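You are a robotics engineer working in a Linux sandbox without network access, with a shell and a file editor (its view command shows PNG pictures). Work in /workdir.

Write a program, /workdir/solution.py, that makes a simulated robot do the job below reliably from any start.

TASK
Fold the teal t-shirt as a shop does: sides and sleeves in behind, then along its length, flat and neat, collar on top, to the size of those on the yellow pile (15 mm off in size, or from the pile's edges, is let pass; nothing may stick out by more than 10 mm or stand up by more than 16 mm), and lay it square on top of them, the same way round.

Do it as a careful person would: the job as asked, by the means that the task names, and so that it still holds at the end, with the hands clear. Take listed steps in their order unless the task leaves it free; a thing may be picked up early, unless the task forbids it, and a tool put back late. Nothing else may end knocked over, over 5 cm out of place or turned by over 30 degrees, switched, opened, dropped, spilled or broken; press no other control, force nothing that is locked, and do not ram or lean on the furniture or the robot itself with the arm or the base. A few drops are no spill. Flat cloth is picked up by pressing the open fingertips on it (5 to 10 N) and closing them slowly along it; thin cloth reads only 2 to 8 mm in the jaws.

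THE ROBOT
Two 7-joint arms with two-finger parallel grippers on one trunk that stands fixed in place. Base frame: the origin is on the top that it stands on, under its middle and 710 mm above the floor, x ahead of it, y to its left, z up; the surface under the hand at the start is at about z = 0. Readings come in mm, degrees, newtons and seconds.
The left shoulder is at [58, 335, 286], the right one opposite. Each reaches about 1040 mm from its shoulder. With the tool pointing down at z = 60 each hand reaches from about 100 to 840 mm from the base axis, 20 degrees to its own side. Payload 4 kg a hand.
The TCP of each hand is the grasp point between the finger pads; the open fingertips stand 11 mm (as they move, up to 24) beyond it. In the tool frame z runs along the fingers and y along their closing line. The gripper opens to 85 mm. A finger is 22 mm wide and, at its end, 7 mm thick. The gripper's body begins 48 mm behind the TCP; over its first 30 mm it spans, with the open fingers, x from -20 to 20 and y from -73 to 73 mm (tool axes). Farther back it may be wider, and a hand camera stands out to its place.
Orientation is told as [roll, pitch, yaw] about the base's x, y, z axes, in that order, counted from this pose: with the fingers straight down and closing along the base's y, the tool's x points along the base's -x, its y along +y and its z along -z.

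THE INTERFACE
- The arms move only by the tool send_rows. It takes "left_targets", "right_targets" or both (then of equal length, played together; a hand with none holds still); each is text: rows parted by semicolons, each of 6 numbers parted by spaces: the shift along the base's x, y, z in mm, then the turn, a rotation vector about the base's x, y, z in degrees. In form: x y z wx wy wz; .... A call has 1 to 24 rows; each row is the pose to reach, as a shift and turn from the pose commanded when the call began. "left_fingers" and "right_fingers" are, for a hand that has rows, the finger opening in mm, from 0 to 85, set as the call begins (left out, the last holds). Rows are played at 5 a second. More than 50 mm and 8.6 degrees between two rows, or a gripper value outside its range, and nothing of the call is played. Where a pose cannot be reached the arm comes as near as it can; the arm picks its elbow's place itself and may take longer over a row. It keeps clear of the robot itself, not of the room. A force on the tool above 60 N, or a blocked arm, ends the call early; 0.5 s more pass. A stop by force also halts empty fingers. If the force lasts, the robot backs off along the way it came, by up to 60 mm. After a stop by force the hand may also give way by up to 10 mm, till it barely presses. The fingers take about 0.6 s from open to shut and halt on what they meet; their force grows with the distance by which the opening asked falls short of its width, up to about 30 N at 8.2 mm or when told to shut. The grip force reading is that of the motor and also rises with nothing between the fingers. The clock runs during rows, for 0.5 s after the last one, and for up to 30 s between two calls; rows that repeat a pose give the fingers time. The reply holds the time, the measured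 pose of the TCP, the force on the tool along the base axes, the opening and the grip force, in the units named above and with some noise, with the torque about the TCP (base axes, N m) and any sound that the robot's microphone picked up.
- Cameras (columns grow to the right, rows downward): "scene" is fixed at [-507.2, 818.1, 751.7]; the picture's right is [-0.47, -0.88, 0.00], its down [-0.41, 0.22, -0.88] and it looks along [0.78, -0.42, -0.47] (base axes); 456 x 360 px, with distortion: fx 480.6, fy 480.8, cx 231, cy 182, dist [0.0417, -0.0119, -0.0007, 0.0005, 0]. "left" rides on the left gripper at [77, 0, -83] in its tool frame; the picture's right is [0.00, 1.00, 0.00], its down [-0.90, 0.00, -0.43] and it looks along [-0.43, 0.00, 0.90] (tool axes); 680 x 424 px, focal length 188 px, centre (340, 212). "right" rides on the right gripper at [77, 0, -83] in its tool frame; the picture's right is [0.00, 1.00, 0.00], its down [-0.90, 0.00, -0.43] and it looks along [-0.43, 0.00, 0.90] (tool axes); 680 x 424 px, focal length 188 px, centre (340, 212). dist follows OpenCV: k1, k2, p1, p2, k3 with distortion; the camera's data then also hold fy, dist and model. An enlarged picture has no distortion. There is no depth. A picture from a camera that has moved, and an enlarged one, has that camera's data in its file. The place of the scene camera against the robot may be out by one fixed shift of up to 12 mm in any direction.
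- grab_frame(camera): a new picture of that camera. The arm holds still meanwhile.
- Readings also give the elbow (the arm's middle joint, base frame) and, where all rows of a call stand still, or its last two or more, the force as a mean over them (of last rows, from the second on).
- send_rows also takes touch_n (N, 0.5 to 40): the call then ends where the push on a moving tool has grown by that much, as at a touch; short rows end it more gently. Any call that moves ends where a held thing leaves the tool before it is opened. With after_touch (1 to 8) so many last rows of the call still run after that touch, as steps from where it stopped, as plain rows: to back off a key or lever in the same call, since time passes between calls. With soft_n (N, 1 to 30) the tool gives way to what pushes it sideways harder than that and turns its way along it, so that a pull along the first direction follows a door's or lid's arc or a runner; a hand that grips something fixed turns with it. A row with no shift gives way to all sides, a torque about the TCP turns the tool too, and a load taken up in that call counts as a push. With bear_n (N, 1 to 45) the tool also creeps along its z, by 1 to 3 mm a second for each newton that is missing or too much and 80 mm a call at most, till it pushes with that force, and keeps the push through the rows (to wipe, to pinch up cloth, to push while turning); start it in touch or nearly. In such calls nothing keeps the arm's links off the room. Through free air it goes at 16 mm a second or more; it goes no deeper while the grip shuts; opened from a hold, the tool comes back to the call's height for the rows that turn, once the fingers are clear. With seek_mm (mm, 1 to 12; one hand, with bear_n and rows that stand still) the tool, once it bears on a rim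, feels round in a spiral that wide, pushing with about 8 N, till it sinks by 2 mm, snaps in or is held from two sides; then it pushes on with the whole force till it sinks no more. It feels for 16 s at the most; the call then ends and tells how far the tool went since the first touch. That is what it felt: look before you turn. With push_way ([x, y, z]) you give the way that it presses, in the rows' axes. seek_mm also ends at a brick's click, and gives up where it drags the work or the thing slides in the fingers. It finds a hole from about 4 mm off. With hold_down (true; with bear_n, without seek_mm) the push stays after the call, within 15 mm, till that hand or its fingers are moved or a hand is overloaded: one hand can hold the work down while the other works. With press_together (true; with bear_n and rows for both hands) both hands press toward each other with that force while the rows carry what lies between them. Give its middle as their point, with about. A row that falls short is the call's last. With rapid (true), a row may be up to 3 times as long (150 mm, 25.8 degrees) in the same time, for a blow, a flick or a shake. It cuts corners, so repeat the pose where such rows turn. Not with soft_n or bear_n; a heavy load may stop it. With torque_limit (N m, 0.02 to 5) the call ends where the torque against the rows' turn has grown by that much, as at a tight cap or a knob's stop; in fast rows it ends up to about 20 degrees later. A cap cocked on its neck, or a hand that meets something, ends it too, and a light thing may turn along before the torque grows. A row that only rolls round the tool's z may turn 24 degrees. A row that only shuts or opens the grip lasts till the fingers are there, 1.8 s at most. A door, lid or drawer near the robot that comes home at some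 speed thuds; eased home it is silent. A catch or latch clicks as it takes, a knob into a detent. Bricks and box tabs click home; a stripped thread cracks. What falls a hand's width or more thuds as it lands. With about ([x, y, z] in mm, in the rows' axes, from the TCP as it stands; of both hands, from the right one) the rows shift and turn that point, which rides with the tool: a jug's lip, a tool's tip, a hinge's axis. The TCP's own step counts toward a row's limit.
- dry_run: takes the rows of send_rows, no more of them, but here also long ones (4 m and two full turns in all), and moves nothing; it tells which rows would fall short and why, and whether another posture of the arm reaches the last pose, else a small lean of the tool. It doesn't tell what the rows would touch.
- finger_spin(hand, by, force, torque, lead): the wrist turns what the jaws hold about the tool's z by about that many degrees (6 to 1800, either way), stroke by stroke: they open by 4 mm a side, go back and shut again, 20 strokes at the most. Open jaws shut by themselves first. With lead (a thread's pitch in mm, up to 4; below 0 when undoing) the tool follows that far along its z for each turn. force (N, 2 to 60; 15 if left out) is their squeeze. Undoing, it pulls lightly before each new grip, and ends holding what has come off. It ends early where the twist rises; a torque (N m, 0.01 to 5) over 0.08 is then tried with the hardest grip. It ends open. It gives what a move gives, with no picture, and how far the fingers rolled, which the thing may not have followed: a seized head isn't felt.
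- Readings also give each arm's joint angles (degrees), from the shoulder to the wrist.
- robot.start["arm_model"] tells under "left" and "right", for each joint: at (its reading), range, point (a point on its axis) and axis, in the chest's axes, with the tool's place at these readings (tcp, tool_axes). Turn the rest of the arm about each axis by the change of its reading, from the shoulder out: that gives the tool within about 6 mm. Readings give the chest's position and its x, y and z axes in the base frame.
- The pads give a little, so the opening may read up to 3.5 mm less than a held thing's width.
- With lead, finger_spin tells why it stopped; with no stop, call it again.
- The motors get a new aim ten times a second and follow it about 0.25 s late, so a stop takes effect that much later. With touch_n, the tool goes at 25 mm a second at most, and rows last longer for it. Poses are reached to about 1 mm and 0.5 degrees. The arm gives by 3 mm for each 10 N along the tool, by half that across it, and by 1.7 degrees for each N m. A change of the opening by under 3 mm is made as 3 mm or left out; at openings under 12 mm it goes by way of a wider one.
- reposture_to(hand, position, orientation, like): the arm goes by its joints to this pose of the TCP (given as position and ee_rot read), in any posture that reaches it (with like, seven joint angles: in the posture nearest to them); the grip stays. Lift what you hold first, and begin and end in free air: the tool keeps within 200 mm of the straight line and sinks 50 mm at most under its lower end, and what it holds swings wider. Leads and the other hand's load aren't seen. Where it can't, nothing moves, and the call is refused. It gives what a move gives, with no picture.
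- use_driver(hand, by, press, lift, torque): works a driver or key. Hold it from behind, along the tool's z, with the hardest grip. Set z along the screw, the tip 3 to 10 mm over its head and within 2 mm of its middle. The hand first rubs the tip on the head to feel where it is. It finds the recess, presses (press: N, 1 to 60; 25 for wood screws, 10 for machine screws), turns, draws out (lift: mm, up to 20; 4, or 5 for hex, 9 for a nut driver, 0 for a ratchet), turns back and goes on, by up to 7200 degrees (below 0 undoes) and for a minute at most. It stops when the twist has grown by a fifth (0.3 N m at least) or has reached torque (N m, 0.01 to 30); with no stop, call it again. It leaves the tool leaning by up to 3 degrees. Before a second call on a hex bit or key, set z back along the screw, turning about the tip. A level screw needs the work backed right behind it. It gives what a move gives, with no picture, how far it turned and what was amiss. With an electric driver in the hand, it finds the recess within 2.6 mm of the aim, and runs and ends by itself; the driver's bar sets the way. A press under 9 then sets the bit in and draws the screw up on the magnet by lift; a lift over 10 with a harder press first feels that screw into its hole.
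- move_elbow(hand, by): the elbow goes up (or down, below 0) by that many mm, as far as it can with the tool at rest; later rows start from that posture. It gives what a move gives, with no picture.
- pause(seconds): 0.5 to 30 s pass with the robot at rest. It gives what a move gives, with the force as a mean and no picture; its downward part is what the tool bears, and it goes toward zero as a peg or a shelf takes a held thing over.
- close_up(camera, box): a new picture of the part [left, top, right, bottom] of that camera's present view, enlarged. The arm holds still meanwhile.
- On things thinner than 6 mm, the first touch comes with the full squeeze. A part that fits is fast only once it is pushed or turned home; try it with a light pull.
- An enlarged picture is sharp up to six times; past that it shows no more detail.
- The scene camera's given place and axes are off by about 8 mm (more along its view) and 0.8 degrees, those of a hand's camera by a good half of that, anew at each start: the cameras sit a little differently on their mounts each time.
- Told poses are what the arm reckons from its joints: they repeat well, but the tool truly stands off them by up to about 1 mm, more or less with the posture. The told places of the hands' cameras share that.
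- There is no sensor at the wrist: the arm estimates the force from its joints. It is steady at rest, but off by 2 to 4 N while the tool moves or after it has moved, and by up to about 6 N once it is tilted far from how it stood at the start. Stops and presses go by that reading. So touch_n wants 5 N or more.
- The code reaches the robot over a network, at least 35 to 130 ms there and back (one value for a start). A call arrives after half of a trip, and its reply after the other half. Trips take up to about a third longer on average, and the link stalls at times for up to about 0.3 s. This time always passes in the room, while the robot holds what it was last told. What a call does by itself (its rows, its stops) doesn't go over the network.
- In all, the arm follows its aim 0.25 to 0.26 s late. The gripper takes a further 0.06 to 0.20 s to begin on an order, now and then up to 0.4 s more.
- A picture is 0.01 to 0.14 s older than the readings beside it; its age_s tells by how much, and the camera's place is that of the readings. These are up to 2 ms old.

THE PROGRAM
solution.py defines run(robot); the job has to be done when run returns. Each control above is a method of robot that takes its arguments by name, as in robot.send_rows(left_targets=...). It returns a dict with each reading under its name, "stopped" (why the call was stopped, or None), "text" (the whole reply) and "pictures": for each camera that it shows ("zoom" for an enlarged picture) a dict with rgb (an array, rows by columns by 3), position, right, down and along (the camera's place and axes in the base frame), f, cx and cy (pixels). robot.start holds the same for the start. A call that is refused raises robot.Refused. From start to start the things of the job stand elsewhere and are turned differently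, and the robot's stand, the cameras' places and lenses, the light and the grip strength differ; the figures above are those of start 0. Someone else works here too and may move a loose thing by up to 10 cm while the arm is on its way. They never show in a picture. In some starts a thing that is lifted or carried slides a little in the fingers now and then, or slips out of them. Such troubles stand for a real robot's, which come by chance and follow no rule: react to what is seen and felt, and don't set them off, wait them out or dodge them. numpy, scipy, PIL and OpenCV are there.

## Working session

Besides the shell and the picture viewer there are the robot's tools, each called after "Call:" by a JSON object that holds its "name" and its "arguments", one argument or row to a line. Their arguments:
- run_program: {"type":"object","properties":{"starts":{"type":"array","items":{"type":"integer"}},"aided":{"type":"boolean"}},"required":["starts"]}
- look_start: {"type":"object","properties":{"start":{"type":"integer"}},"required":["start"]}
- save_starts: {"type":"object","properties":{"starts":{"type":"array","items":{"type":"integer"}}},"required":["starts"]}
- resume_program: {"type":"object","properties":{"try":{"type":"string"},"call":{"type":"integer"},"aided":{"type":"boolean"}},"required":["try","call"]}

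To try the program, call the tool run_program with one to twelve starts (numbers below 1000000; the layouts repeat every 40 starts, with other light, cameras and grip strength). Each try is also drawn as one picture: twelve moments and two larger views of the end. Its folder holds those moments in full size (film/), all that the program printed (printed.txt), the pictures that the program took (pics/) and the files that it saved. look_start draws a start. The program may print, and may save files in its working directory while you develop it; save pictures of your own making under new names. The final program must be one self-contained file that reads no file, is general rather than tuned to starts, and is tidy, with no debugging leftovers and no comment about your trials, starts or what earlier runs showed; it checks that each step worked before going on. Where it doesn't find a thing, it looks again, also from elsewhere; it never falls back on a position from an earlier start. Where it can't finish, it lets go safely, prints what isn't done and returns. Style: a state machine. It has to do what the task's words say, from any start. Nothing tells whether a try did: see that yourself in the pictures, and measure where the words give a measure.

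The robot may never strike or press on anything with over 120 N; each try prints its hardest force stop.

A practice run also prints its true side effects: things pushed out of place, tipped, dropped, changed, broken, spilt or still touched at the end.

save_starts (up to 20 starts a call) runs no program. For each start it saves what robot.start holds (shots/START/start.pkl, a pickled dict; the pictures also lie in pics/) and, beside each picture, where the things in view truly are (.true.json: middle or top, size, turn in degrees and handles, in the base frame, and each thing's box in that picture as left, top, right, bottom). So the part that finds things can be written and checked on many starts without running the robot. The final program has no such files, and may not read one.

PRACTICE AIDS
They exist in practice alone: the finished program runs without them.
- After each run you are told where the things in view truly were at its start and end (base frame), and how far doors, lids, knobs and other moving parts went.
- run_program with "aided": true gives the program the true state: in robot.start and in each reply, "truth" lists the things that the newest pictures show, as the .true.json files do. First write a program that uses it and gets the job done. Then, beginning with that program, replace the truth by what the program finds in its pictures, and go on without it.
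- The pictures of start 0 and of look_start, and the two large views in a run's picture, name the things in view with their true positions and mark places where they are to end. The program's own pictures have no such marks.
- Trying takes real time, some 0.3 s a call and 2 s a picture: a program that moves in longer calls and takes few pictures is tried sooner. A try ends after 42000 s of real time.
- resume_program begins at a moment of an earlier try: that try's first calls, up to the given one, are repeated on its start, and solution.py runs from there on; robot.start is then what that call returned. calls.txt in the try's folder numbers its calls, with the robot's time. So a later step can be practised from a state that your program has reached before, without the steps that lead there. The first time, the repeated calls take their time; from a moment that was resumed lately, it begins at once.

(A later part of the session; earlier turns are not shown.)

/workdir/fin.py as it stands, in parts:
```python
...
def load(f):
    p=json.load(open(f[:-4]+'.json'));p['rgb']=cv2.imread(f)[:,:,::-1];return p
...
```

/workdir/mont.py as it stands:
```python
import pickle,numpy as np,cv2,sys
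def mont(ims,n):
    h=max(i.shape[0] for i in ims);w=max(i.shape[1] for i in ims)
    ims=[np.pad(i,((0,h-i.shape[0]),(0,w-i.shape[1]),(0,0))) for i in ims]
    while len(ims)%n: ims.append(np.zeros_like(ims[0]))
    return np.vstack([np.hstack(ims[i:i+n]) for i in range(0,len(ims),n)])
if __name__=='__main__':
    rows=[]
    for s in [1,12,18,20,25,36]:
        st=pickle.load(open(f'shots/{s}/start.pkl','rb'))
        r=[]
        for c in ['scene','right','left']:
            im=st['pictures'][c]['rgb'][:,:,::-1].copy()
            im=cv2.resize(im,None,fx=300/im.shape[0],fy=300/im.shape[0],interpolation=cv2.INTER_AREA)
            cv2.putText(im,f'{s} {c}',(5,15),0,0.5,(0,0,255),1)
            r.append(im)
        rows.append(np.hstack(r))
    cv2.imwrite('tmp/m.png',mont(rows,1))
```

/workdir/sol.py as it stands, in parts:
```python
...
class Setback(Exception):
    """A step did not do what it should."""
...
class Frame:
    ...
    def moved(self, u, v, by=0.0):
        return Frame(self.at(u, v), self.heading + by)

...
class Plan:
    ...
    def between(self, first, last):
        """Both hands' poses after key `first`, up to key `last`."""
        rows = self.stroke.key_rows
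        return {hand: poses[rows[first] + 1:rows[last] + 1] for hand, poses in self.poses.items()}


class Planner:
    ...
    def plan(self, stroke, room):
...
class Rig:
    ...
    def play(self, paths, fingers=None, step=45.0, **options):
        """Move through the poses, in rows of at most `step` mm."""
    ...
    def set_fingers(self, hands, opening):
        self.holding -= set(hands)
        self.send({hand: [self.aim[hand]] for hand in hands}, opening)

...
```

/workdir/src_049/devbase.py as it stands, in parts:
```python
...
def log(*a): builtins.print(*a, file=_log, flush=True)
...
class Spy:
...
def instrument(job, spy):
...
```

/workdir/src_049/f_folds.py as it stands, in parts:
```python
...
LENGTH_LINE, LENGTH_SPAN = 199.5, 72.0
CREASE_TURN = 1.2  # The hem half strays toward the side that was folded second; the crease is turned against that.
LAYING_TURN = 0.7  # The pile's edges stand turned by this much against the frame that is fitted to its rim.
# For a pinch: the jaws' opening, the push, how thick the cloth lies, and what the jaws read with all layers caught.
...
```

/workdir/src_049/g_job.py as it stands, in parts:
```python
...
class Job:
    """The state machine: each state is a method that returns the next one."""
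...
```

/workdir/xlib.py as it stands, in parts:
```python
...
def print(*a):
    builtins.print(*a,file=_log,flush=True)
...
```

```bash
cd /workdir; cat src/devbase.py; for f in dev7 dev8 dev9 dev4 dev2; do echo "--- $f"; cat src/$f.py; done; grep -l "moved\|slipped" runs/*/printed.txt | head -20
```

```text
import os, time, pickle, builtins, traceback
_log = open('log.txt', 'w')
def log(*a): builtins.print(*a, file=_log, flush=True)
START = int(os.getcwd().split('start')[-1]); VAR = START // 40
class Spy:
    def __init__(s, robot):
        s.r = robot; s.start = robot.start; s.Refused = robot.Refused; s.n = 0; s.tag = 'start'; s.t0 = time.time(); s.truth = {}; s.last = robot.start; s.note(robot.start)
    def note(s, r):
        for t in r.get('truth', []):
            if t['name'].startswith('teal'): s.truth['shirt'] = t
            if t['name'].startswith('folded'): s.truth['top' if t['centre'][2] > 20 else 'low'] = t
    def keep(s, r, cam, z=''):
        s.note(r); p = list(r['pictures'].values())[0]
        pickle.dump(dict(pic=p, truth=r.get('truth'), hand=cam, corr=s.job.eyes.corrections.get(cam, np.zeros(6)), pile=s.job.pile and (s.job.pile.origin, s.job.pile.heading), shirt=s.job.shirt and (s.job.shirt.origin, s.job.shirt.heading)), open('v%02d_%s%s.pkl' % (s.n, s.tag, z), 'wb')); s.n += 1
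        t = s.truth.get('shirt')
        if t and not z and any(x['name'].startswith('teal') for x in r.get('truth', [])): log('   T', {k: t[k] for k in ('centre', 'corners', 'top_z', 'own_corners', 'neck')})
        return r
    def grab_frame(s, camera): return s.keep(s.r.grab_frame(camera=camera), camera)
    def close_up(s, camera, box): return s.keep(s.r.close_up(camera=camera, box=box), camera, 'z')
    def show(s, what):
        l = s.last; log(what, 't=%.1f' % l['time'], 'real %.0f' % (time.time() - s.t0), l['stopped'] or '')
        for h in HANDS: log('    ', h, l[h + '_position'], l[h + '_ee_rot'], 'F', l[h + '_ft_force'], 'op', l[h + '_opening'], 'J', l[h + '_joint angles'])
    def send_rows(s, **k):
        s.last = s.r.send_rows(**k); s.show('shut' if k.get('left_fingers', k.get('right_fingers')) == 0 else 'rows'); return s.last
    def reposture_to(s, **k):
        try: s.last = s.r.reposture_to(**k)
        except s.Refused as e: log('REFUSED', e, k['hand'], np.round(k['position']), np.round(k['orientation']), np.round(k['like'])); raise
        s.show('post'); return s.last
    def pause(s, **k):
        s.last = s.r.pause(**k); s.show('PAUSE'); return s.last
def instrument(job, spy):
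    spy.job = job
    def wrap_state(name):
        f = getattr(job, name)
        def g(*a, **k):
            spy.tag = name; log('STATE', name)
            try: out = f(*a, **k)
            except Setback as e: log('SETBACK', name, e); raise
            log('  shirt', job.shirt and (job.shirt.origin[:2].round(1).tolist(), round(job.shirt.heading, 1)), 'pile', job.pile and (job.pile.origin[:2].round(1).tolist(), round(job.pile.heading, 1)))
            return out
        g.__name__ = name
        setattr(job, name, g)
    for name in dir(Job):
        if name.split('_')[0] in ('find', 'measure', 'fold', 'check', 'spread', 'lay', 'slide', 'pat', 'return', 'smooth', 'recover') and name not in ('fold_side',): wrap_state(name)
    plan = job.planner.plan
    def p(*a, **k):
        r = plan(*a, **k); log('plan', spy.tag, 'trouble %.1f cost %.1f' % (r.trouble, r.cost), r.style, r.numbers.round().astype(int).tolist()); return r
    job.planner.plan = p
    def watch(name, show, owner=None):
        f = getattr(owner, name) if owner else globals()[name]
        def g(*a, **k):
            r = f(*a, **k); m = show(a, r)
            if m is not None: log('  ' + name, m)
            return r
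        setattr(owner, name, g) if owner else globals().__setitem__(name, g)
    watch('best_match', lambda a, r: 'share %.2f overlap %.2f' % r[1:]); watch('fit_pile', lambda a, r: '%.2f' % r[1])
    watch('edge_line', lambda a, r: (a[1], (r @ [[1, 1], [22, 345]]).round(1).tolist()))
    watch('new_place', lambda a, r: (a[2].name, r and round(shift_between(r, a[0], a[1]), 1)), job)
    watch('route', lambda a, r: 'n %d trouble %.1f' % (len(r[0]), r[1]) if r[1] > 1 else None, job.rig)
    def tr(a, r):
        if spy.tag == 'check_packet' and len(r[0]):
            p = job.pile.local(r[0])[:, :2]; return 'seen %.2f packet %s' % (r[1], np.r_[PILE_LOW - p.min(0), p.max(0) - PILE_HIGH].round().astype(int).tolist())
        if not spy.tag.startswith('fold'): return 'seen %.2f' % r[1]
    watch('trace', tr)
    look = job.look
    def l(points, *a, **k):
        r = look(points, *a, **k)
        if spy.tag in ('check_shirt', 'check_packet'):
            px = r[0].project(points)[0]; spy.close_up(r[1], [int(x) for x in (*np.maximum(px.min(0) - 10, 0), *np.minimum(px.max(0) + 10, [680, 424]))])
        return r
    job.look = l
def stereo(job, tag='end'):
    spy = job.rig.robot; spy.tag = tag; pts = job.pile.box(PILE_LOW - 25, PILE_HIGH + 25, PILE_TOP + 15)
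    try:
        view, hand, _ = job.look(pts); home = job.rig.aim[hand]
        for k, d in enumerate(((0, 0), (-45, -25), (25, -60), (-10, 35))):
            if k: job.rig.play({hand: [(home[0] + [*d, 0], home[1])]}); view = job.eyes.take(hand)
            px = view.project(pts)[0]; spy.close_up(hand, [int(x) for x in (*np.maximum(px.min(0), 0), *np.minimum(px.max(0), [680, 424]))])
    except Setback as e: log('stereo', e)
--- dev7
if VAR % 2: EASY_COST, SLIDE_PRICE = 3.5, 1.0
def run(robot):
    spy = Spy(robot); job = Job(spy); instrument(job, spy); log('VARIANT', VAR % 2)
    job.run()
    if job.laid and not os.environ.get('V'): stereo(job)
--- dev8
MOST_SETBACKS = 3
def run(robot):
    spy = Spy(robot); job = Job(spy); instrument(job, spy); log('VARIANT', 0)
    job.run()
--- dev9
def second(robot, run_dir, way=None, shots=False, step=30, after=None, pre=None):
    job, spy = resume_job(robot, run_dir); rig = job.rig
    r = [pickle.load(open(f, 'rb')) for f in sorted(glob.glob('/workdir/runs/%s/v*_fold_second_side.pkl' % run_dir))][0]
    job.shirt, job.side, job.folds = Frame(*r['shirt']), -1, 1; base = job.shirt
    line = [l for l in open('/workdir/runs/%s/log.txt' % run_dir) if l.startswith('plan fold_second')][-1]
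    style, numbers = ast.literal_eval(line[line.index('{'):line.index('}') + 1]), np.array(ast.literal_eval(line[line.rindex('['):]), float)
    lines = np.array([77.5, 77.0]) if run_dir < '037' else np.array([78.0, 77.5])
    plan = job.plan = Plan(job.planner, side_stroke(job.shirt, 1, lines, way or SECOND_WAY), style, numbers, job.room)
    rig.holding = set(HANDS); log('WAY', way, step)
    def shot():
        spy.tag = 'lay'; v = View(spy.start['pictures']['scene']); px = v.project(np.vstack([base.box((-20, -90), (420, 150), z) for z in (0, 150)]))[0]
        spy.close_up('scene', [int(x) for x in (*np.maximum(px.min(0), 0), *np.minimum(px.max(0), v.rgb.shape[1::-1]))])
        for h in HANDS: spy.grab_frame(h)
        t = spy.truth['shirt']; log('OWN', t['top_z'], base.local(np.array([*t['own_corners'], t['neck']])).round().astype(int).tolist())
    if pre: pre(job, plan)
    rig.play(plan.between(1, 2), step=30)
    if shots:
        for k in range(2, len(plan.stroke.key_rows) - 2): rig.play(plan.between(k, k + 1), step=step); shot()
    else: rig.play(plan.between(2, -2), step=step)
    if after: after(job, plan)
    job.let_go(24); job.folds = 2; job.shirt = job.shirt.moved(0, 52)
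    job.check_shirt(); t = spy.truth['shirt']; spy.tag = 'measure_pile'; spy.grab_frame('scene')
    log('END', t['top_z'], job.shirt.local(np.array([*t['own_corners'], t['neck']])).round().astype(int).tolist())
    print('END', t['top_z'])

def repinch(opening, force, hands=('right',)):
    def f(job, plan):
        rig = job.rig; down = {h: p[-1] for h, p in plan.between(0, 1).items()}
        for h in HANDS:
            if h not in hands: rig.aim[h] = (rig.aim[h][0] - ARM_GIVE * 7 * UP, rig.aim[h][1])
        rig.holding -= set(hands)
        if len(hands) == 1: rig.shift(hands, 12 * UP, 30)
        rig.set_fingers(hands, opening)
        rig.play({h: [(down[h][0] + 5 * UP, down[h][1])] for h in hands}); rig.pinch(hands, force)
        print('jaws', opening, force, [rig.opening(h) for h in HANDS])
    return f
def run(robot):
    d = {2081: '038_start2081', 1100: '034_start1100'}[START]
    if robot.start['left_opening'] < 10: second(robot, d, pre=repinch(37, 9))
    else: second(robot, d, pre=repinch(40, 7, HANDS))
--- dev4
def run(robot):
    spy = Spy(robot); job = Job(spy); instrument(job, spy)
    job.run()
    if job.laid and not os.environ.get('V'): stereo(job)
--- dev2
def run(robot):
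    global LENGTH_SPAN, LENGTH_OPENING, LENGTH_FORCE, length_stroke
    cfg = [(70, 40, 7, 0), (85, 40, 7, 0), (100, 40, 7, 0), (115, 40, 7, 0), (70, 56, 11, 0), (85, 56, 11, 0), (100, 56, 11, 0), (115, 56, 11, 0),
           (100, 30, 11, 0), (85, 70, 11, 0), (100, 44, 11, 25), (140, 44, 11, 25)][VAR % 12]
    LENGTH_SPAN, LENGTH_OPENING, LENGTH_FORCE, splay = cfg; log('CFG', cfg)
    old = length_stroke
    def length_stroke(*a):
        s = old(*a); s.splay = splay; return s
    spy = Spy(robot); job = Job(spy); instrument(job, spy)
    job.run()
    job.look(corners(job.pile, (-25, -120), (225, 120), PILE_TOP + 15) , hands=list(job.eyes.corrections)[:1], unlike=[0, 180])
runs/005_start25/printed.txt
runs/005_start32/printed.txt
runs/008_start154/printed.txt
runs/008_start194/printed.txt
runs/015_start13/printed.txt
runs/015_start15/printed.txt
```

```bash
cd /workdir; cat mock1.py; echo ------; cat mock2.py
```

```text
import sys,pickle,json,os,time
import lay
os.makedirs('/workdir/tmp/x_start'+sys.argv[1],exist_ok=True);os.chdir('/workdir/tmp/x_start'+sys.argv[1])
exec(open('/workdir/solution.py').read().replace("open('log.txt', 'w')","sys.stdout if os.environ.get('V') else open(os.devnull,'w')").replace("pickle.dump(","(lambda *a:0)("))
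class Mock:
    class Refused(Exception):pass
    def __init__(s,n):
        s.start=lay.start(n);s.start['truth']=lay.things(n);s.n=n
        s.a={h:Chain(s.start,h) for h in HANDS};s.q={h:np.array(s.start[h+'_joint angles'],float) for h in HANDS};s.t=0;s.moves=0
        s.c={h:(np.array(s.start[h+'_position']),TOOL_DOWN) for h in HANDS};s.worst=[]
    def rep(s,cam=None):
        d=dict(s.start);d['time']=s.t
        for h in HANDS: d[h+'_position']=s.c[h][0].round(1).tolist();d[h+'_ee_rot']=Rotation.from_matrix(s.c[h][1]@TOOL_DOWN).as_euler('xyz',degrees=True).round(2).tolist();d[h+'_joint angles']=s.q[h].round(1).tolist()
        if cam:
            p=dict(s.start['pictures'][cam])
            if cam in HANDS:
                t,R=s.c[cam];p.update(position=t+R@[77,0,-83],right=R@[0,1,0],down=R@[-.9,0,-.43],along=R@[-.43,0,.9])
                p['rgb']=s.render(p)
            d['pictures']={cam:p}
        return d
    def render(s,p):
        o,a,c,b=lay.layout(s.n)
        if c is None: c,b=np.array([-60,200,0.]),a
        f=Frame(o,a);pf=Frame(c+s.slid,b).moved(-96,0);shape=SHIRT.copy()
        if s.pinches>=1: f=f.moved(0,-45-s.drag);shape=HALF_FOLDED[-1].copy()
        if s.pinches>=2: f=f.moved(0,48);shape=STRIP.copy()
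        if s.pinches>=3: f=pf.moved(-201,0);shape[:,0]=np.maximum(shape[:,0],199)
        ray=(np.stack([*np.meshgrid(np.arange(680.)-340,np.arange(424.)-212),np.full((424,680),188.)],-1))@np.array([p['right'],p['down'],p['along']])
        im=np.zeros((424,680,3),'u1');im[:]=(180,145,110)
        for fr,sh,z,col in ((pf,PILE,30,(190,150,55)),(f,shape,[3,3,9,55][min(s.pinches,3)],(65,125,125))):
            P=fr.local(p['position']+ray*((z-p['position'][2])/np.minimum(ray[...,2:],-1e-3)))
            m=cv2.fillPoly(np.zeros((1200,1200),'u1'),[np.round((sh+[100,300])*2).astype('i4')],1)
            im[cv2.remap(m,((P[...,:2]+[100,300])*2).clip(-5,1300).astype('f4'),None,cv2.INTER_NEAREST)>0]=col
        return im
    pinches=0;drag=0;slid=np.zeros(3)
    def grab_frame(s,camera): return s.rep(camera)
    def close_up(s,camera,box): return s.rep(camera)
    def pause(s,seconds): return s.rep()
    def check(s,what):
        L={h:s.a[h].limbs(s.q[h]) for h in HANDS};g=gap_between(L['left'][0],L['right'][0])
        big=type('R',(),{'depth':lambda self,p:np.full(p.shape[:-1],999.)})()
        tr=max(arm_trouble(s.a[h],s.q[h],L[h][0],big) for h in HANDS)
        if g<12 or tr>10: s.worst.append((what,round(s.t),round(float(g)),round(float(tr))))
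    def reposture_to(s,hand,position,orientation,like):
        q0=s.q[hand];s.moves+=1
        for k in np.linspace(0,1,15)[1:]: s.q[hand]=q0+(np.array(like)-q0)*k;s.check('post')
        s.t+=5;s.c[hand]=(np.array(position),Rotation.from_euler('xyz',orientation,degrees=True).as_matrix()@TOOL_DOWN);return s.rep()
    def send_rows(s,**k):
        rows={h:np.array([r.split() for r in k[h+'_targets'].split(';')],float) for h in HANDS if h+'_targets' in k}
        c0=dict(s.c)
        if 'touch_n' in k:
            d=list(rows.values())[0][-1,:3]*[1,1,0];L=np.linalg.norm(d);s.slid=s.slid+d*(1-28/L if abs(list(rows.values())[0][-1,2])>20 else 1) if L>28 else s.slid
        if k.get('left_fingers',k.get('right_fingers'))==0: s.pinches+=1;s.p0=s.c['left'][0]
        if k.get('left_fingers')==24 and s.pinches==1: s.drag=np.linalg.norm((s.c['left'][0]-s.p0)[:2])-37
        for h in HANDS:
            if h+'_fingers' in k: s.start[h+'_opening']=k[h+'_fingers'] or 5.5
        for i in range(len(list(rows.values())[0])):
            for h in rows:
                r=rows[h][i];new=(c0[h][0]+r[:3],Rotation.from_rotvec(r[3:],degrees=True).as_matrix()@c0[h][1])
                assert np.linalg.norm(new[0]-s.c[h][0])<=50 and np.degrees(Rotation.from_matrix(new[1]@s.c[h][1].T).magnitude())<8.6
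                s.c[h]=new;s.q[h]=s.a[h].follow(s.q[h][None],new[0][None],new[1][None],3)[0]
            s.check('rows');s.t+=.2
        s.t+=.5
        return s.rep()
for n in map(int,sys.argv[1:2]):
    os.makedirs(f'/workdir/tmp/x_start{n}',exist_ok=True);m=Mock(n);os.chdir(f'/workdir/tmp/x_start{n}');t=time.time();run(m)
    print(n,'cpu %.0f'%(time.time()-t),'t %.0f'%m.t,'repostures',m.moves,'bad',len(m.worst),m.worst[::max(1,len(m.worst)//4)],flush=True)
------
import sys,shutil,os
src=open('/workdir/mock1.py').read(); cut=src.index('\nfor n in map')
exp=os.path.abspath(sys.argv[2])
exec(src[:cut])
m=Mock(int(sys.argv[1]));m.pinches=2
class W:
    start=dict(m.rep('left'));Refused=m.Refused
    def __getattr__(s,k): return getattr(m,k)
W.start.pop('arm_model')
exec(open(exp).read(),globals(),dict(robot=W()));print('ok',m.t,m.worst[:6])
```

```bash
cd /workdir; sed -i 's/^CREASE_TURN = 1.2 /CREASE_TURN = 1.5 /; s/^LAYING_TURN = 0.7 /LAYING_TURN = 1.0 /' src/f_folds.py; grep -n "_TURN =" src/f_folds.py
cat > src/dev11.py <<'E'
MOST_SETBACKS = 5
CASES = [('fold_first_side', 'shirt', (45, 50, 8)), ('fold_first_side', 'shirt', (25, 12, 0)), ('fold_second_side', 'shirt', (20, -55, 0)),
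         ('fold_onto_pile', 'shirt', (50, 0, 0)), ('fold_onto_pile', 'pile', (-55, 60, 0)), ('fold_onto_pile', 'pile', (22, -20, 0)),
         ('fold_first_side', 'pile', (60, -70, 10)), ('fold_first_side', 'open', None), ('fold_second_side', 'open', None),
         ('fold_onto_pile', 'open', None), ('fold_onto_pile', 'pile', (0, 20, 0)), ('fold_onto_pile', 'pile', (70, 20, 12))]
def run(robot):
    spy = Spy(robot); job = Job(spy); instrument(job, spy)
    state, what, by = CASES[VAR % 12]; log('VARIANT', state, what, by); print('CASE', state, what, by)
    f = getattr(job, state); done = []
    def g():
        if not done:
            done.append(1)
            if what == 'open':
                grip = job.grip
                def grip2(plan, *a):
                    job.grip = grip; grip(plan, *a)
                    job.rig.play(plan.between(2, 3), step=30)
                    job.rig.set_fingers(['left'], 30); job.rig.set_fingers(['left'], 0)
                    raise Setback('test: left hand opened')
                job.grip = grip2
            else:
                setattr(job, what, getattr(job, what).moved(*by))
        return f()
    g.__name__ = state; setattr(job, state, g)
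    job.run()
E
./build.sh g_job.py devbase.py dev11.py; python - <<'E'
L=[1,2,5,8,9,10,11,12,18,19,25,27]
print([(72+i)*40+l for i,l in enumerate(L)])
E
./mall.sh 3049 3202; python msum.py 3049 3202; grep -h "new_place\|CASE" tmp/o3049.txt
```

```text
17:CREASE_TURN = 1.5  # The hem half strays toward the side that was folded second; the crease is turned against that.
18:LAYING_TURN = 1.0  # The pile's edges stand turned by this much against the frame that is fitted to its rim.
[2881, 2922, 2965, 3008, 3049, 3090, 3131, 3172, 3218, 3259, 3305, 3347]
3049 | 0.0 0.0 2.1 | 0.0 | 3.3 .. 3.3  ["Not done: the folded shirt is 69 mm off the pile's outline."] cpu 67 t 161 20 
3202 | 0.6 0.5 3.7 | 0.5 | - .. -  46.8 56.7 12.6 ['Not done: the teal shirt is not folded.', 'SETBACK check_shirt the teal cloth is not in sight', 'SETBACK fold_second_side test: left hand opened'] cpu 129 t 422 80 
CASE fold_onto_pile pile (-55, 60, 0)
  new_place ('teal', None)
  new_place ('teal', None)
  new_place ('teal', None)
  new_place ('yellow', None)
```

Call:
{"name": "run_program", "arguments": {
  "starts": [2881,2922,2965,3008,3049,3090,3131,3172,3218,3259,3305,3347]
}}

```text
start 2881: the program ran to its end; ended at 319 s after 109 calls; force stops 0; side effects: none; picture: runs/050_start2881/film.png
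truly, at the start (base frame, mm): teal t-shirt middle [319.0, -3.0, 2.0], its own corners (two of the hem, then the upper outer ends) [[118.0, 153.0, 2.0], [109.0, -148.0, 3.0], [413.0, -236.0, 3.0], [426.0, 224.0, 3.0]], the middle of its top edge [499.0, -8.0, 2.0], 100% lying open; yellow shampoo bar box middle [330.0, -343.0, 15.0], turned -93.0 degrees; folded yellow t-shirt middle [266.0, 372.0, 30.0], turned -114.0 degrees; folded yellow t-shirt middle [258.0, 378.0, 10.0], turned -116.0 degrees; purple scalp oil box middle [410.0, -410.0, 17.0], turned -88.0 degrees; green curl butter jar middle [240.0, -350.0, 21.0], turned -97.0 degrees; silver edge balm tin middle [310.0, -435.0, 14.0], turned -81.0 degrees; pink hair mask jar middle [220.0, -435.0, 21.0], turned -86.0 degrees
truly, at the end (base frame, mm): teal t-shirt middle [258.0, 373.0, 51.0], its own corners (two of the hem, then the upper outer ends) [[363.0, 364.0, 55.0], [336.0, 307.0, 51.0], [312.0, 375.0, 47.0], [261.0, 315.0, 54.0]], the middle of its top edge [344.0, 335.0, 51.0], 28% lying open; folded yellow t-shirt middle [266.0, 372.0, 30.0], turned -114.0 degrees; folded yellow t-shirt middle [258.0, 378.0, 10.0], turned -116.0 degrees
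truly, parts that move: window handle turns from 0 (shut) to 90 (open) degrees: 0 at the start, 0 to 0 on the way, 0 at the end
CASE fold_first_side shirt (45, 50, 8)
fold_first_side: the shirt has been moved
The teal shirt lies folded on the yellow pile, within 9 mm of its outline.

start 2922: the program ran to its end; ended at 302 s after 106 calls; force stops 0; side effects: none; picture: runs/050_start2922/film.png
truly, at the start (base frame, mm): teal t-shirt middle [380.0, 240.0, 2.0], its own corners (two of the hem, then the upper outer ends) [[165.0, 376.0, 2.0], [186.0, 76.0, 3.0], [497.0, 17.0, 3.0], [465.0, 477.0, 3.0]], the middle of its top edge [560.0, 253.0, 2.0], 100% lying open; yellow shampoo bar box middle [330.0, -143.0, 15.0], turned -93.0 degrees; green curl butter jar middle [240.0, -150.0, 21.0], turned -97.0 degrees; purple scalp oil box middle [410.0, -210.0, 17.0], turned -88.0 degrees; folded yellow t-shirt middle [192.0, 534.0, 30.0], turned -88.0 degrees; silver edge balm tin middle [310.0, -235.0, 14.0], turned -81.0 degrees; window handle middle [799.0, 306.0, 367.0], turned to 0.0 degrees (shut 0.0, open 90.0); folded yellow t-shirt middle [186.0, 539.0, 10.0], turned -91.0 degrees; pink hair mask jar middle [220.0, -235.0, 21.0], turned -86.0 degrees
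truly, at the end (base frame, mm): teal t-shirt middle [183.0, 533.0, 52.0], its own corners (two of the hem, then the upper outer ends) [[277.0, 566.0, 53.0], [268.0, 519.0, 56.0], [237.0, 547.0, 46.0], [214.0, 483.0, 58.0]], the middle of its top edge [279.0, 532.0, 55.0], 27% lying open; folded yellow t-shirt middle [192.0, 534.0, 30.0], turned -88.0 degrees; folded yellow t-shirt middle [186.0, 539.0, 10.0], turned -91.0 degrees; window handle middle [799.0, 306.0, 367.0], turned to 0.0 degrees (shut 0.0, open 90.0)
truly, parts that move: window handle turns from 0 (shut) to 90 (open) degrees: 0 at the start, 0 to 0 on the way, 0 at the end
CASE fold_first_side shirt (25, 12, 0)
fold_first_side: the shirt has been moved
The teal shirt lies folded on the yellow pile, within 7 mm of its outline.

start 2965: the program ran to its end; ended at 271 s after 109 calls; force stops 0; side effects: none; picture: runs/050_start2965/film.png
truly, at the start (base frame, mm): teal t-shirt middle [391.0, 97.0, 2.0], its own corners (two of the hem, then the upper outer ends) [[164.0, 212.0, 2.0], [213.0, -85.0, 3.0], [528.0, -114.0, 3.0], [453.0, 340.0, 3.0]], the middle of its top edge [569.0, 126.0, 2.0], 100% lying open; yellow shampoo bar box middle [330.0, -243.0, 15.0], turned -93.0 degrees; folded yellow t-shirt middle [237.0, 488.0, 30.0], turned -103.0 degrees; purple scalp oil box middle [410.0, -310.0, 17.0], turned -88.0 degrees; folded yellow t-shirt middle [230.0, 493.0, 10.0], turned -105.0 degrees; green curl butter jar middle [240.0, -250.0, 21.0], turned -97.0 degrees; silver edge balm tin middle [310.0, -335.0, 14.0], turned -81.0 degrees; pink hair mask jar middle [220.0, -335.0, 21.0], turned -86.0 degrees
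truly, at the end (base frame, mm): teal t-shirt middle [230.0, 489.0, 53.0], its own corners (two of the hem, then the upper outer ends) [[334.0, 488.0, 52.0], [317.0, 468.0, 57.0], [281.0, 514.0, 55.0], [242.0, 427.0, 52.0]], the middle of its top edge [323.0, 471.0, 58.0], 27% lying open; folded yellow t-shirt middle [237.0, 488.0, 30.0], turned -103.0 degrees; folded yellow t-shirt middle [230.0, 493.0, 10.0], turned -105.0 degrees
CASE fold_second_side shirt (20, -55, 0)
fold_second_side: the shirt has been moved
The teal shirt lies folded on the yellow pile, within 3 mm of its outline.

start 3008: the program ran to its end; ended at 300 s after 107 calls; force stops 0; side effects: none; picture: runs/050_start3008/film.png
truly, at the start (base frame, mm): teal t-shirt middle [330.0, -10.0, 2.0], its own corners (two of the hem, then the upper outer ends) [[115.0, 126.0, 2.0], [136.0, -174.0, 3.0], [447.0, -232.0, 3.0], [415.0, 227.0, 3.0]], the middle of its top edge [510.0, 3.0, 2.0], 100% lying open; window handle middle [749.0, 56.0, 367.0], turned to 0.0 degrees (shut 0.0, open 90.0); folded yellow t-shirt middle [262.0, 332.0, 30.0], turned -77.0 degrees; folded yellow t-shirt middle [254.0, 339.0, 10.0], turned -79.0 degrees; yellow shampoo bar box middle [280.0, -393.0, 15.0], turned -93.0 degrees; purple scalp oil box middle [360.0, -460.0, 17.0], turned -88.0 degrees; green curl butter jar middle [190.0, -400.0, 21.0], turned -97.0 degrees
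truly, at the end (base frame, mm): teal t-shirt middle [253.0, 330.0, 53.0], its own corners (two of the hem, then the upper outer ends) [[341.0, 369.0, 58.0], [357.0, 332.0, 49.0], [280.0, 383.0, 51.0], [286.0, 287.0, 57.0]], the middle of its top edge [342.0, 356.0, 58.0], 26% lying open; folded yellow t-shirt middle [262.0, 332.0, 30.0], turned -77.0 degrees; folded yellow t-shirt middle [254.0, 339.0, 10.0], turned -79.0 degrees; window handle middle [749.0, 56.0, 367.0], turned to 0.0 degrees (shut 0.0, open 90.0)
truly, parts that move: window handle turns from 0 (shut) to 90 (open) degrees: 0 at the start, 0 to 0 on the way, 0 at the end
CASE fold_onto_pile shirt (50, 0, 0)
fold_onto_pile: the shirt has been moved
The teal shirt lies folded on the yellow pile, within 10 mm of its outline.

start 3049: the program ran to its end; ended at 231 s after 96 calls; force stops 0; side effects: none; picture: runs/050_start3049/film.png
truly, at the start (base frame, mm): teal t-shirt middle [326.0, 94.0, 2.0], its own corners (two of the hem, then the upper outer ends) [[98.0, 208.0, 2.0], [149.0, -89.0, 2.0], [464.0, -116.0, 3.0], [387.0, 338.0, 3.0]], the middle of its top edge [503.0, 124.0, 2.0], 100% lying open; folded yellow t-shirt middle [261.0, 485.0, 30.0], turned -100.0 degrees; folded yellow t-shirt middle [254.0, 491.0, 10.0], turned -103.0 degrees; yellow shampoo bar box middle [280.0, -243.0, 15.0], turned -93.0 degrees
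truly, at the end (base frame, mm): teal t-shirt middle [252.0, 480.0, 53.0], its own corners (two of the hem, then the upper outer ends) [[355.0, 493.0, 54.0], [342.0, 452.0, 51.0], [305.0, 496.0, 47.0], [267.0, 417.0, 57.0]], the middle of its top edge [344.0, 466.0, 55.0], 25% lying open; folded yellow t-shirt middle [261.0, 485.0, 30.0], turned -100.0 degrees; folded yellow t-shirt middle [254.0, 491.0, 10.0], turned -103.0 degrees
truly, parts that move: brown carton left bottom flap turns from 90 (shut) to 0 (open) degrees: 0 at the start, 0 to 0 on the way, 0 at the end
CASE fold_onto_pile pile (-55, 60, 0)
The teal shirt lies folded on the yellow pile, within 12 mm of its outline.

start 3090: the program ran to its end; ended at 237 s after 94 calls; force stops 0; side effects: none; picture: runs/050_start3090/film.png
truly, at the start (base frame, mm): teal t-shirt middle [384.0, -20.0, 2.0], its own corners (two of the hem, then the upper outer ends) [[180.0, 132.0, 2.0], [178.0, -170.0, 3.0], [483.0, -251.0, 3.0], [486.0, 209.0, 3.0]], the middle of its top edge [564.0, -21.0, 2.0], 100% lying open; yellow shampoo bar box middle [330.0, -343.0, 15.0], turned -93.0 degrees; purple scalp oil box middle [410.0, -410.0, 17.0], turned -88.0 degrees; folded yellow t-shirt middle [274.0, 399.0, 30.0], turned -85.0 degrees; folded yellow t-shirt middle [267.0, 405.0, 10.0], turned -88.0 degrees; silver edge balm tin middle [310.0, -435.0, 14.0], turned -81.0 degrees
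truly, at the end (base frame, mm): teal t-shirt middle [265.0, 398.0, 52.0], its own corners (two of the hem, then the upper outer ends) [[357.0, 443.0, 54.0], [363.0, 395.0, 52.0], [314.0, 438.0, 51.0], [290.0, 364.0, 53.0]], the middle of its top edge [358.0, 399.0, 53.0], 27% lying open; folded yellow t-shirt middle [273.0, 399.0, 30.0], turned -85.0 degrees; folded yellow t-shirt middle [267.0, 405.0, 10.0], turned -88.0 degrees
truly, parts that move: brown carton left top flap turns from 90 (shut) to 0 (open) degrees: 0 at the start, 0 to 0 on the way, 0 at the end
CASE fold_onto_pile pile (22, -20, 0)
The teal shirt lies folded on the yellow pile, within 5 mm of its outline.

start 3131: the program ran to its end; ended at 259 s after 99 calls; force stops 0; side effects: none; picture: runs/050_start3131/film.png
truly, at the start (base frame, mm): teal t-shirt middle [319.0, -58.0, 2.0], its own corners (two of the hem, then the upper outer ends) [[112.0, 90.0, 2.0], [116.0, -211.0, 2.0], [423.0, -287.0, 3.0], [417.0, 173.0, 3.0]], the middle of its top edge [499.0, -56.0, 2.0], 100% lying open; folded yellow t-shirt middle [361.0, 340.0, 30.0], turned -78.0 degrees; folded yellow t-shirt middle [354.0, 347.0, 10.0], turned -80.0 degrees; yellow shampoo bar box middle [280.0, -393.0, 15.0], turned -93.0 degrees; purple scalp oil box middle [360.0, -460.0, 17.0], turned -88.0 degrees; green curl butter jar middle [190.0, -400.0, 21.0], turned -97.0 degrees
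truly, at the end (base frame, mm): teal t-shirt middle [352.0, 341.0, 52.0], its own corners (two of the hem, then the upper outer ends) [[436.0, 395.0, 54.0], [446.0, 351.0, 50.0], [388.0, 392.0, 51.0], [390.0, 301.0, 54.0]], the middle of its top edge [444.0, 367.0, 50.0], 27% lying open; folded yellow t-shirt middle [361.0, 340.0, 30.0], turned -78.0 degrees; folded yellow t-shirt middle [354.0, 347.0, 10.0], turned -80.0 degrees
truly, parts that move: window handle turns from 0 (shut) to 90 (open) degrees: 0 at the start, 0 to 0 on the way, 0 at the end
CASE fold_first_side pile (60, -70, 10)
The teal shirt lies folded on the yellow pile, within 6 mm of its outline.

start 3172: the program ran to its end; ended at 190 s after 78 calls; force stops 0; side effects: none; picture: runs/050_start3172/film.png
truly, at the start (base frame, mm): teal t-shirt middle [240.0, -80.0, 2.0], its own corners (two of the hem, then the upper outer ends) [[376.0, 135.0, 2.0], [76.0, 114.0, 3.0], [18.0, -197.0, 3.0], [477.0, -164.0, 3.0]], the middle of its top edge [253.0, -259.0, 2.0], 100% lying open; window handle middle [307.0, -498.0, 367.0], turned to 0.0 degrees (shut 0.0, open 90.0); folded yellow t-shirt middle [515.0, 86.0, 30.0], turned -165.0 degrees; folded yellow t-shirt middle [522.0, 93.0, 10.0], turned -167.0 degrees
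truly, at the end (base frame, mm): teal t-shirt middle [501.0, 97.0, 48.0], its own corners (two of the hem, then the upper outer ends) [[625.0, 24.0, 30.0], [527.0, 16.0, 58.0], [506.0, 24.0, 59.0], [619.0, 116.0, 1.0]], the middle of its top edge [472.0, 5.0, 55.0], 34% lying open; folded yellow t-shirt middle [515.0, 85.0, 30.0], turned -165.0 degrees; folded yellow t-shirt middle [522.0, 93.0, 10.0], turned -167.0 degrees
truly, parts that move: window handle turns from 0 (shut) to 90 (open) degrees: 0 at the start, 0 to 0 on the way, 0 at the end
CASE fold_first_side open None
fold_first_side: test: left hand opened
Not done: the folded shirt is 55 mm off the pile's outline.

start 3218: the program ran to its end; ended at 238 s after 96 calls; force stops 0; side effects: none; picture: runs/050_start3218/film.png
truly, at the start (base frame, mm): teal t-shirt middle [513.0, 66.0, 2.0], its own corners (two of the hem, then the upper outer ends) [[346.0, -126.0, 2.0], [646.0, -151.0, 3.0], [751.0, 147.0, 3.0], [293.0, 186.0, 3.0]], the middle of its top edge [529.0, 245.0, 2.0], 100% lying open; window handle middle [394.0, 499.0, 367.0], turned to 0.0 degrees (shut 0.0, open 90.0); folded yellow t-shirt middle [187.0, -63.0, 30.0], turned 20.0 degrees; folded yellow t-shirt middle [181.0, -71.0, 10.0], turned 17.0 degrees; window sash middle [542.0, 572.0, 680.0], turned to 0.0 degrees (shut 0.0, open 80.0)
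truly, at the end (base frame, mm): teal t-shirt middle [181.0, -76.0, 52.0], its own corners (two of the hem, then the upper outer ends) [[86.0, -1.0, 46.0], [164.0, 10.0, 52.0], [148.0, -42.0, 46.0], [84.0, -70.0, 36.0]], the middle of its top edge [155.0, 17.0, 59.0], 30% lying open; folded yellow t-shirt middle [187.0, -63.0, 30.0], turned 20.0 degrees; folded yellow t-shirt middle [181.0, -71.0, 10.0], turned 17.0 degrees; window handle middle [394.0, 499.0, 367.0], turned to 0.0 degrees (shut 0.0, open 90.0)
truly, parts that move: window handle turns from 0 (shut) to 90 (open) degrees: 0 at the start, 0 to 0 on the way, 0 at the end; window sash turns from 0 (shut) to 80 (open) degrees: 0 at the start, 0 to 0 on the way, 0 at the end
CASE fold_second_side open None
fold_second_side: test: left hand opened
The teal shirt lies folded on the yellow pile, within 7 mm of its outline.

start 3259: the program ran to its end; ended at 185 s after 74 calls; force stops 0; side effects: none; picture: runs/050_start3259/film.png
truly, at the start (base frame, mm): teal t-shirt middle [497.0, 87.0, 2.0], its own corners (two of the hem, then the upper outer ends) [[375.0, -136.0, 2.0], [673.0, -97.0, 3.0], [712.0, 217.0, 3.0], [256.0, 157.0, 3.0]], the middle of its top edge [474.0, 265.0, 2.0], 100% lying open; folded yellow t-shirt middle [203.0, -124.0, 30.0], turned 15.0 degrees; folded yellow t-shirt middle [196.0, -132.0, 10.0], turned 12.0 degrees
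truly, at the end (base frame, mm): teal t-shirt middle [488.0, 81.0, 27.0], its own corners (two of the hem, then the upper outer ends) [[460.0, 74.0, 3.0], [500.0, 72.0, 1.0], [463.0, 70.0, 5.0], [535.0, 90.0, 14.0]], the middle of its top edge [455.0, 112.0, 2.0], 17% lying open; window sash middle [542.0, 572.0, 680.0], turned to 0.0 degrees (shut 0.0, open 80.0)
truly, parts that move: window sash turns from 0 (shut) to 80 (open) degrees: 0 at the start, 0 to 0 on the way, 0 at the end
CASE fold_onto_pile open None
fold_onto_pile: test: left hand opened
check_shirt: the shirt lies in a heap
check_shirt: the shirt lies in a heap
check_shirt: the shirt lies in a heap
check_shirt: the shirt lies in a heap
Not done: the teal shirt is not folded.

start 3305: the program ran to its end; ended at 227 s after 96 calls; force stops 0; side effects: none; picture: runs/050_start3305/film.png
truly, at the start (base frame, mm): teal t-shirt middle [516.0, 64.0, 2.0], its own corners (two of the hem, then the upper outer ends) [[371.0, -145.0, 2.0], [672.0, -137.0, 3.0], [743.0, 171.0, 3.0], [283.0, 158.0, 3.0]], the middle of its top edge [511.0, 244.0, 2.0], 100% lying open; folded yellow t-shirt middle [184.0, -56.0, 30.0], turned 11.0 degrees; folded yellow t-shirt middle [177.0, -63.0, 10.0], turned 8.0 degrees
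truly, at the end (base frame, mm): teal t-shirt middle [182.0, -64.0, 52.0], its own corners (two of the hem, then the upper outer ends) [[120.0, 26.0, 54.0], [172.0, 31.0, 53.0], [138.0, -25.0, 50.0], [230.0, -26.0, 55.0]], the middle of its top edge [162.0, 27.0, 57.0], 27% lying open; folded yellow t-shirt middle [184.0, -56.0, 30.0], turned 11.0 degrees; folded yellow t-shirt middle [177.0, -63.0, 10.0], turned 8.0 degrees; window handle middle [394.0, 499.0, 367.0], turned to 0.0 degrees (shut 0.0, open 90.0)
truly, parts that move: window handle turns from 0 (shut) to 90 (open) degrees: 0 at the start, 0 to 0 on the way, 0 at the end
CASE fold_onto_pile pile (0, 20, 0)
The teal shirt lies folded on the yellow pile, within 3 mm of its outline.

start 3347: the program ran to its end; ended at 522 s after 165 calls; force stops 0; side effects: tee pile was pushed out of place; picture: runs/050_start3347/film.png
truly, at the start (base frame, mm): teal t-shirt middle [395.0, 132.0, 2.0], its own corners (two of the hem, then the upper outer ends) [[195.0, 289.0, 2.0], [185.0, -12.0, 2.0], [488.0, -102.0, 3.0], [503.0, 358.0, 3.0]], the middle of its top edge [575.0, 126.0, 2.0], 100% lying open; folded yellow t-shirt middle [291.0, 528.0, 30.0], turned -97.0 degrees; folded yellow t-shirt middle [285.0, 533.0, 10.0], turned -99.0 degrees; yellow shampoo bar box middle [330.0, -193.0, 15.0], turned -93.0 degrees; green curl butter jar middle [240.0, -200.0, 21.0], turned -97.0 degrees; purple scalp oil box middle [410.0, -260.0, 17.0], turned -88.0 degrees
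truly, at the end (base frame, mm): teal t-shirt middle [358.0, 557.0, 51.0], its own corners (two of the hem, then the upper outer ends) [[476.0, 542.0, 53.0], [421.0, 488.0, 50.0], [420.0, 560.0, 47.0], [351.0, 498.0, 54.0]], the middle of its top edge [430.0, 497.0, 51.0], 28% lying open; folded yellow t-shirt middle [361.0, 561.0, 30.0], turned -124.0 degrees; folded yellow t-shirt middle [350.0, 567.0, 10.0], turned -128.0 degrees
truly, parts that move: window handle turns from 0 (shut) to 90 (open) degrees: 0 at the start, 0 to 0 on the way, 0 at the end
CASE fold_onto_pile pile (70, 20, 12)
check_pile: the pile is not back in its place
check_pile: the pile is not back in its place
check_pile: the pile is not back in its place
check_pile: the pile is not back in its place
check_pile: the pile is not back in its place
check_pile: the pile is not back in its place
check_pile: the pile is not back in its place
Not done: the yellow pile is not back in its place.
The teal shirt lies folded on the yellow pile, within 8 mm of its outline.
```

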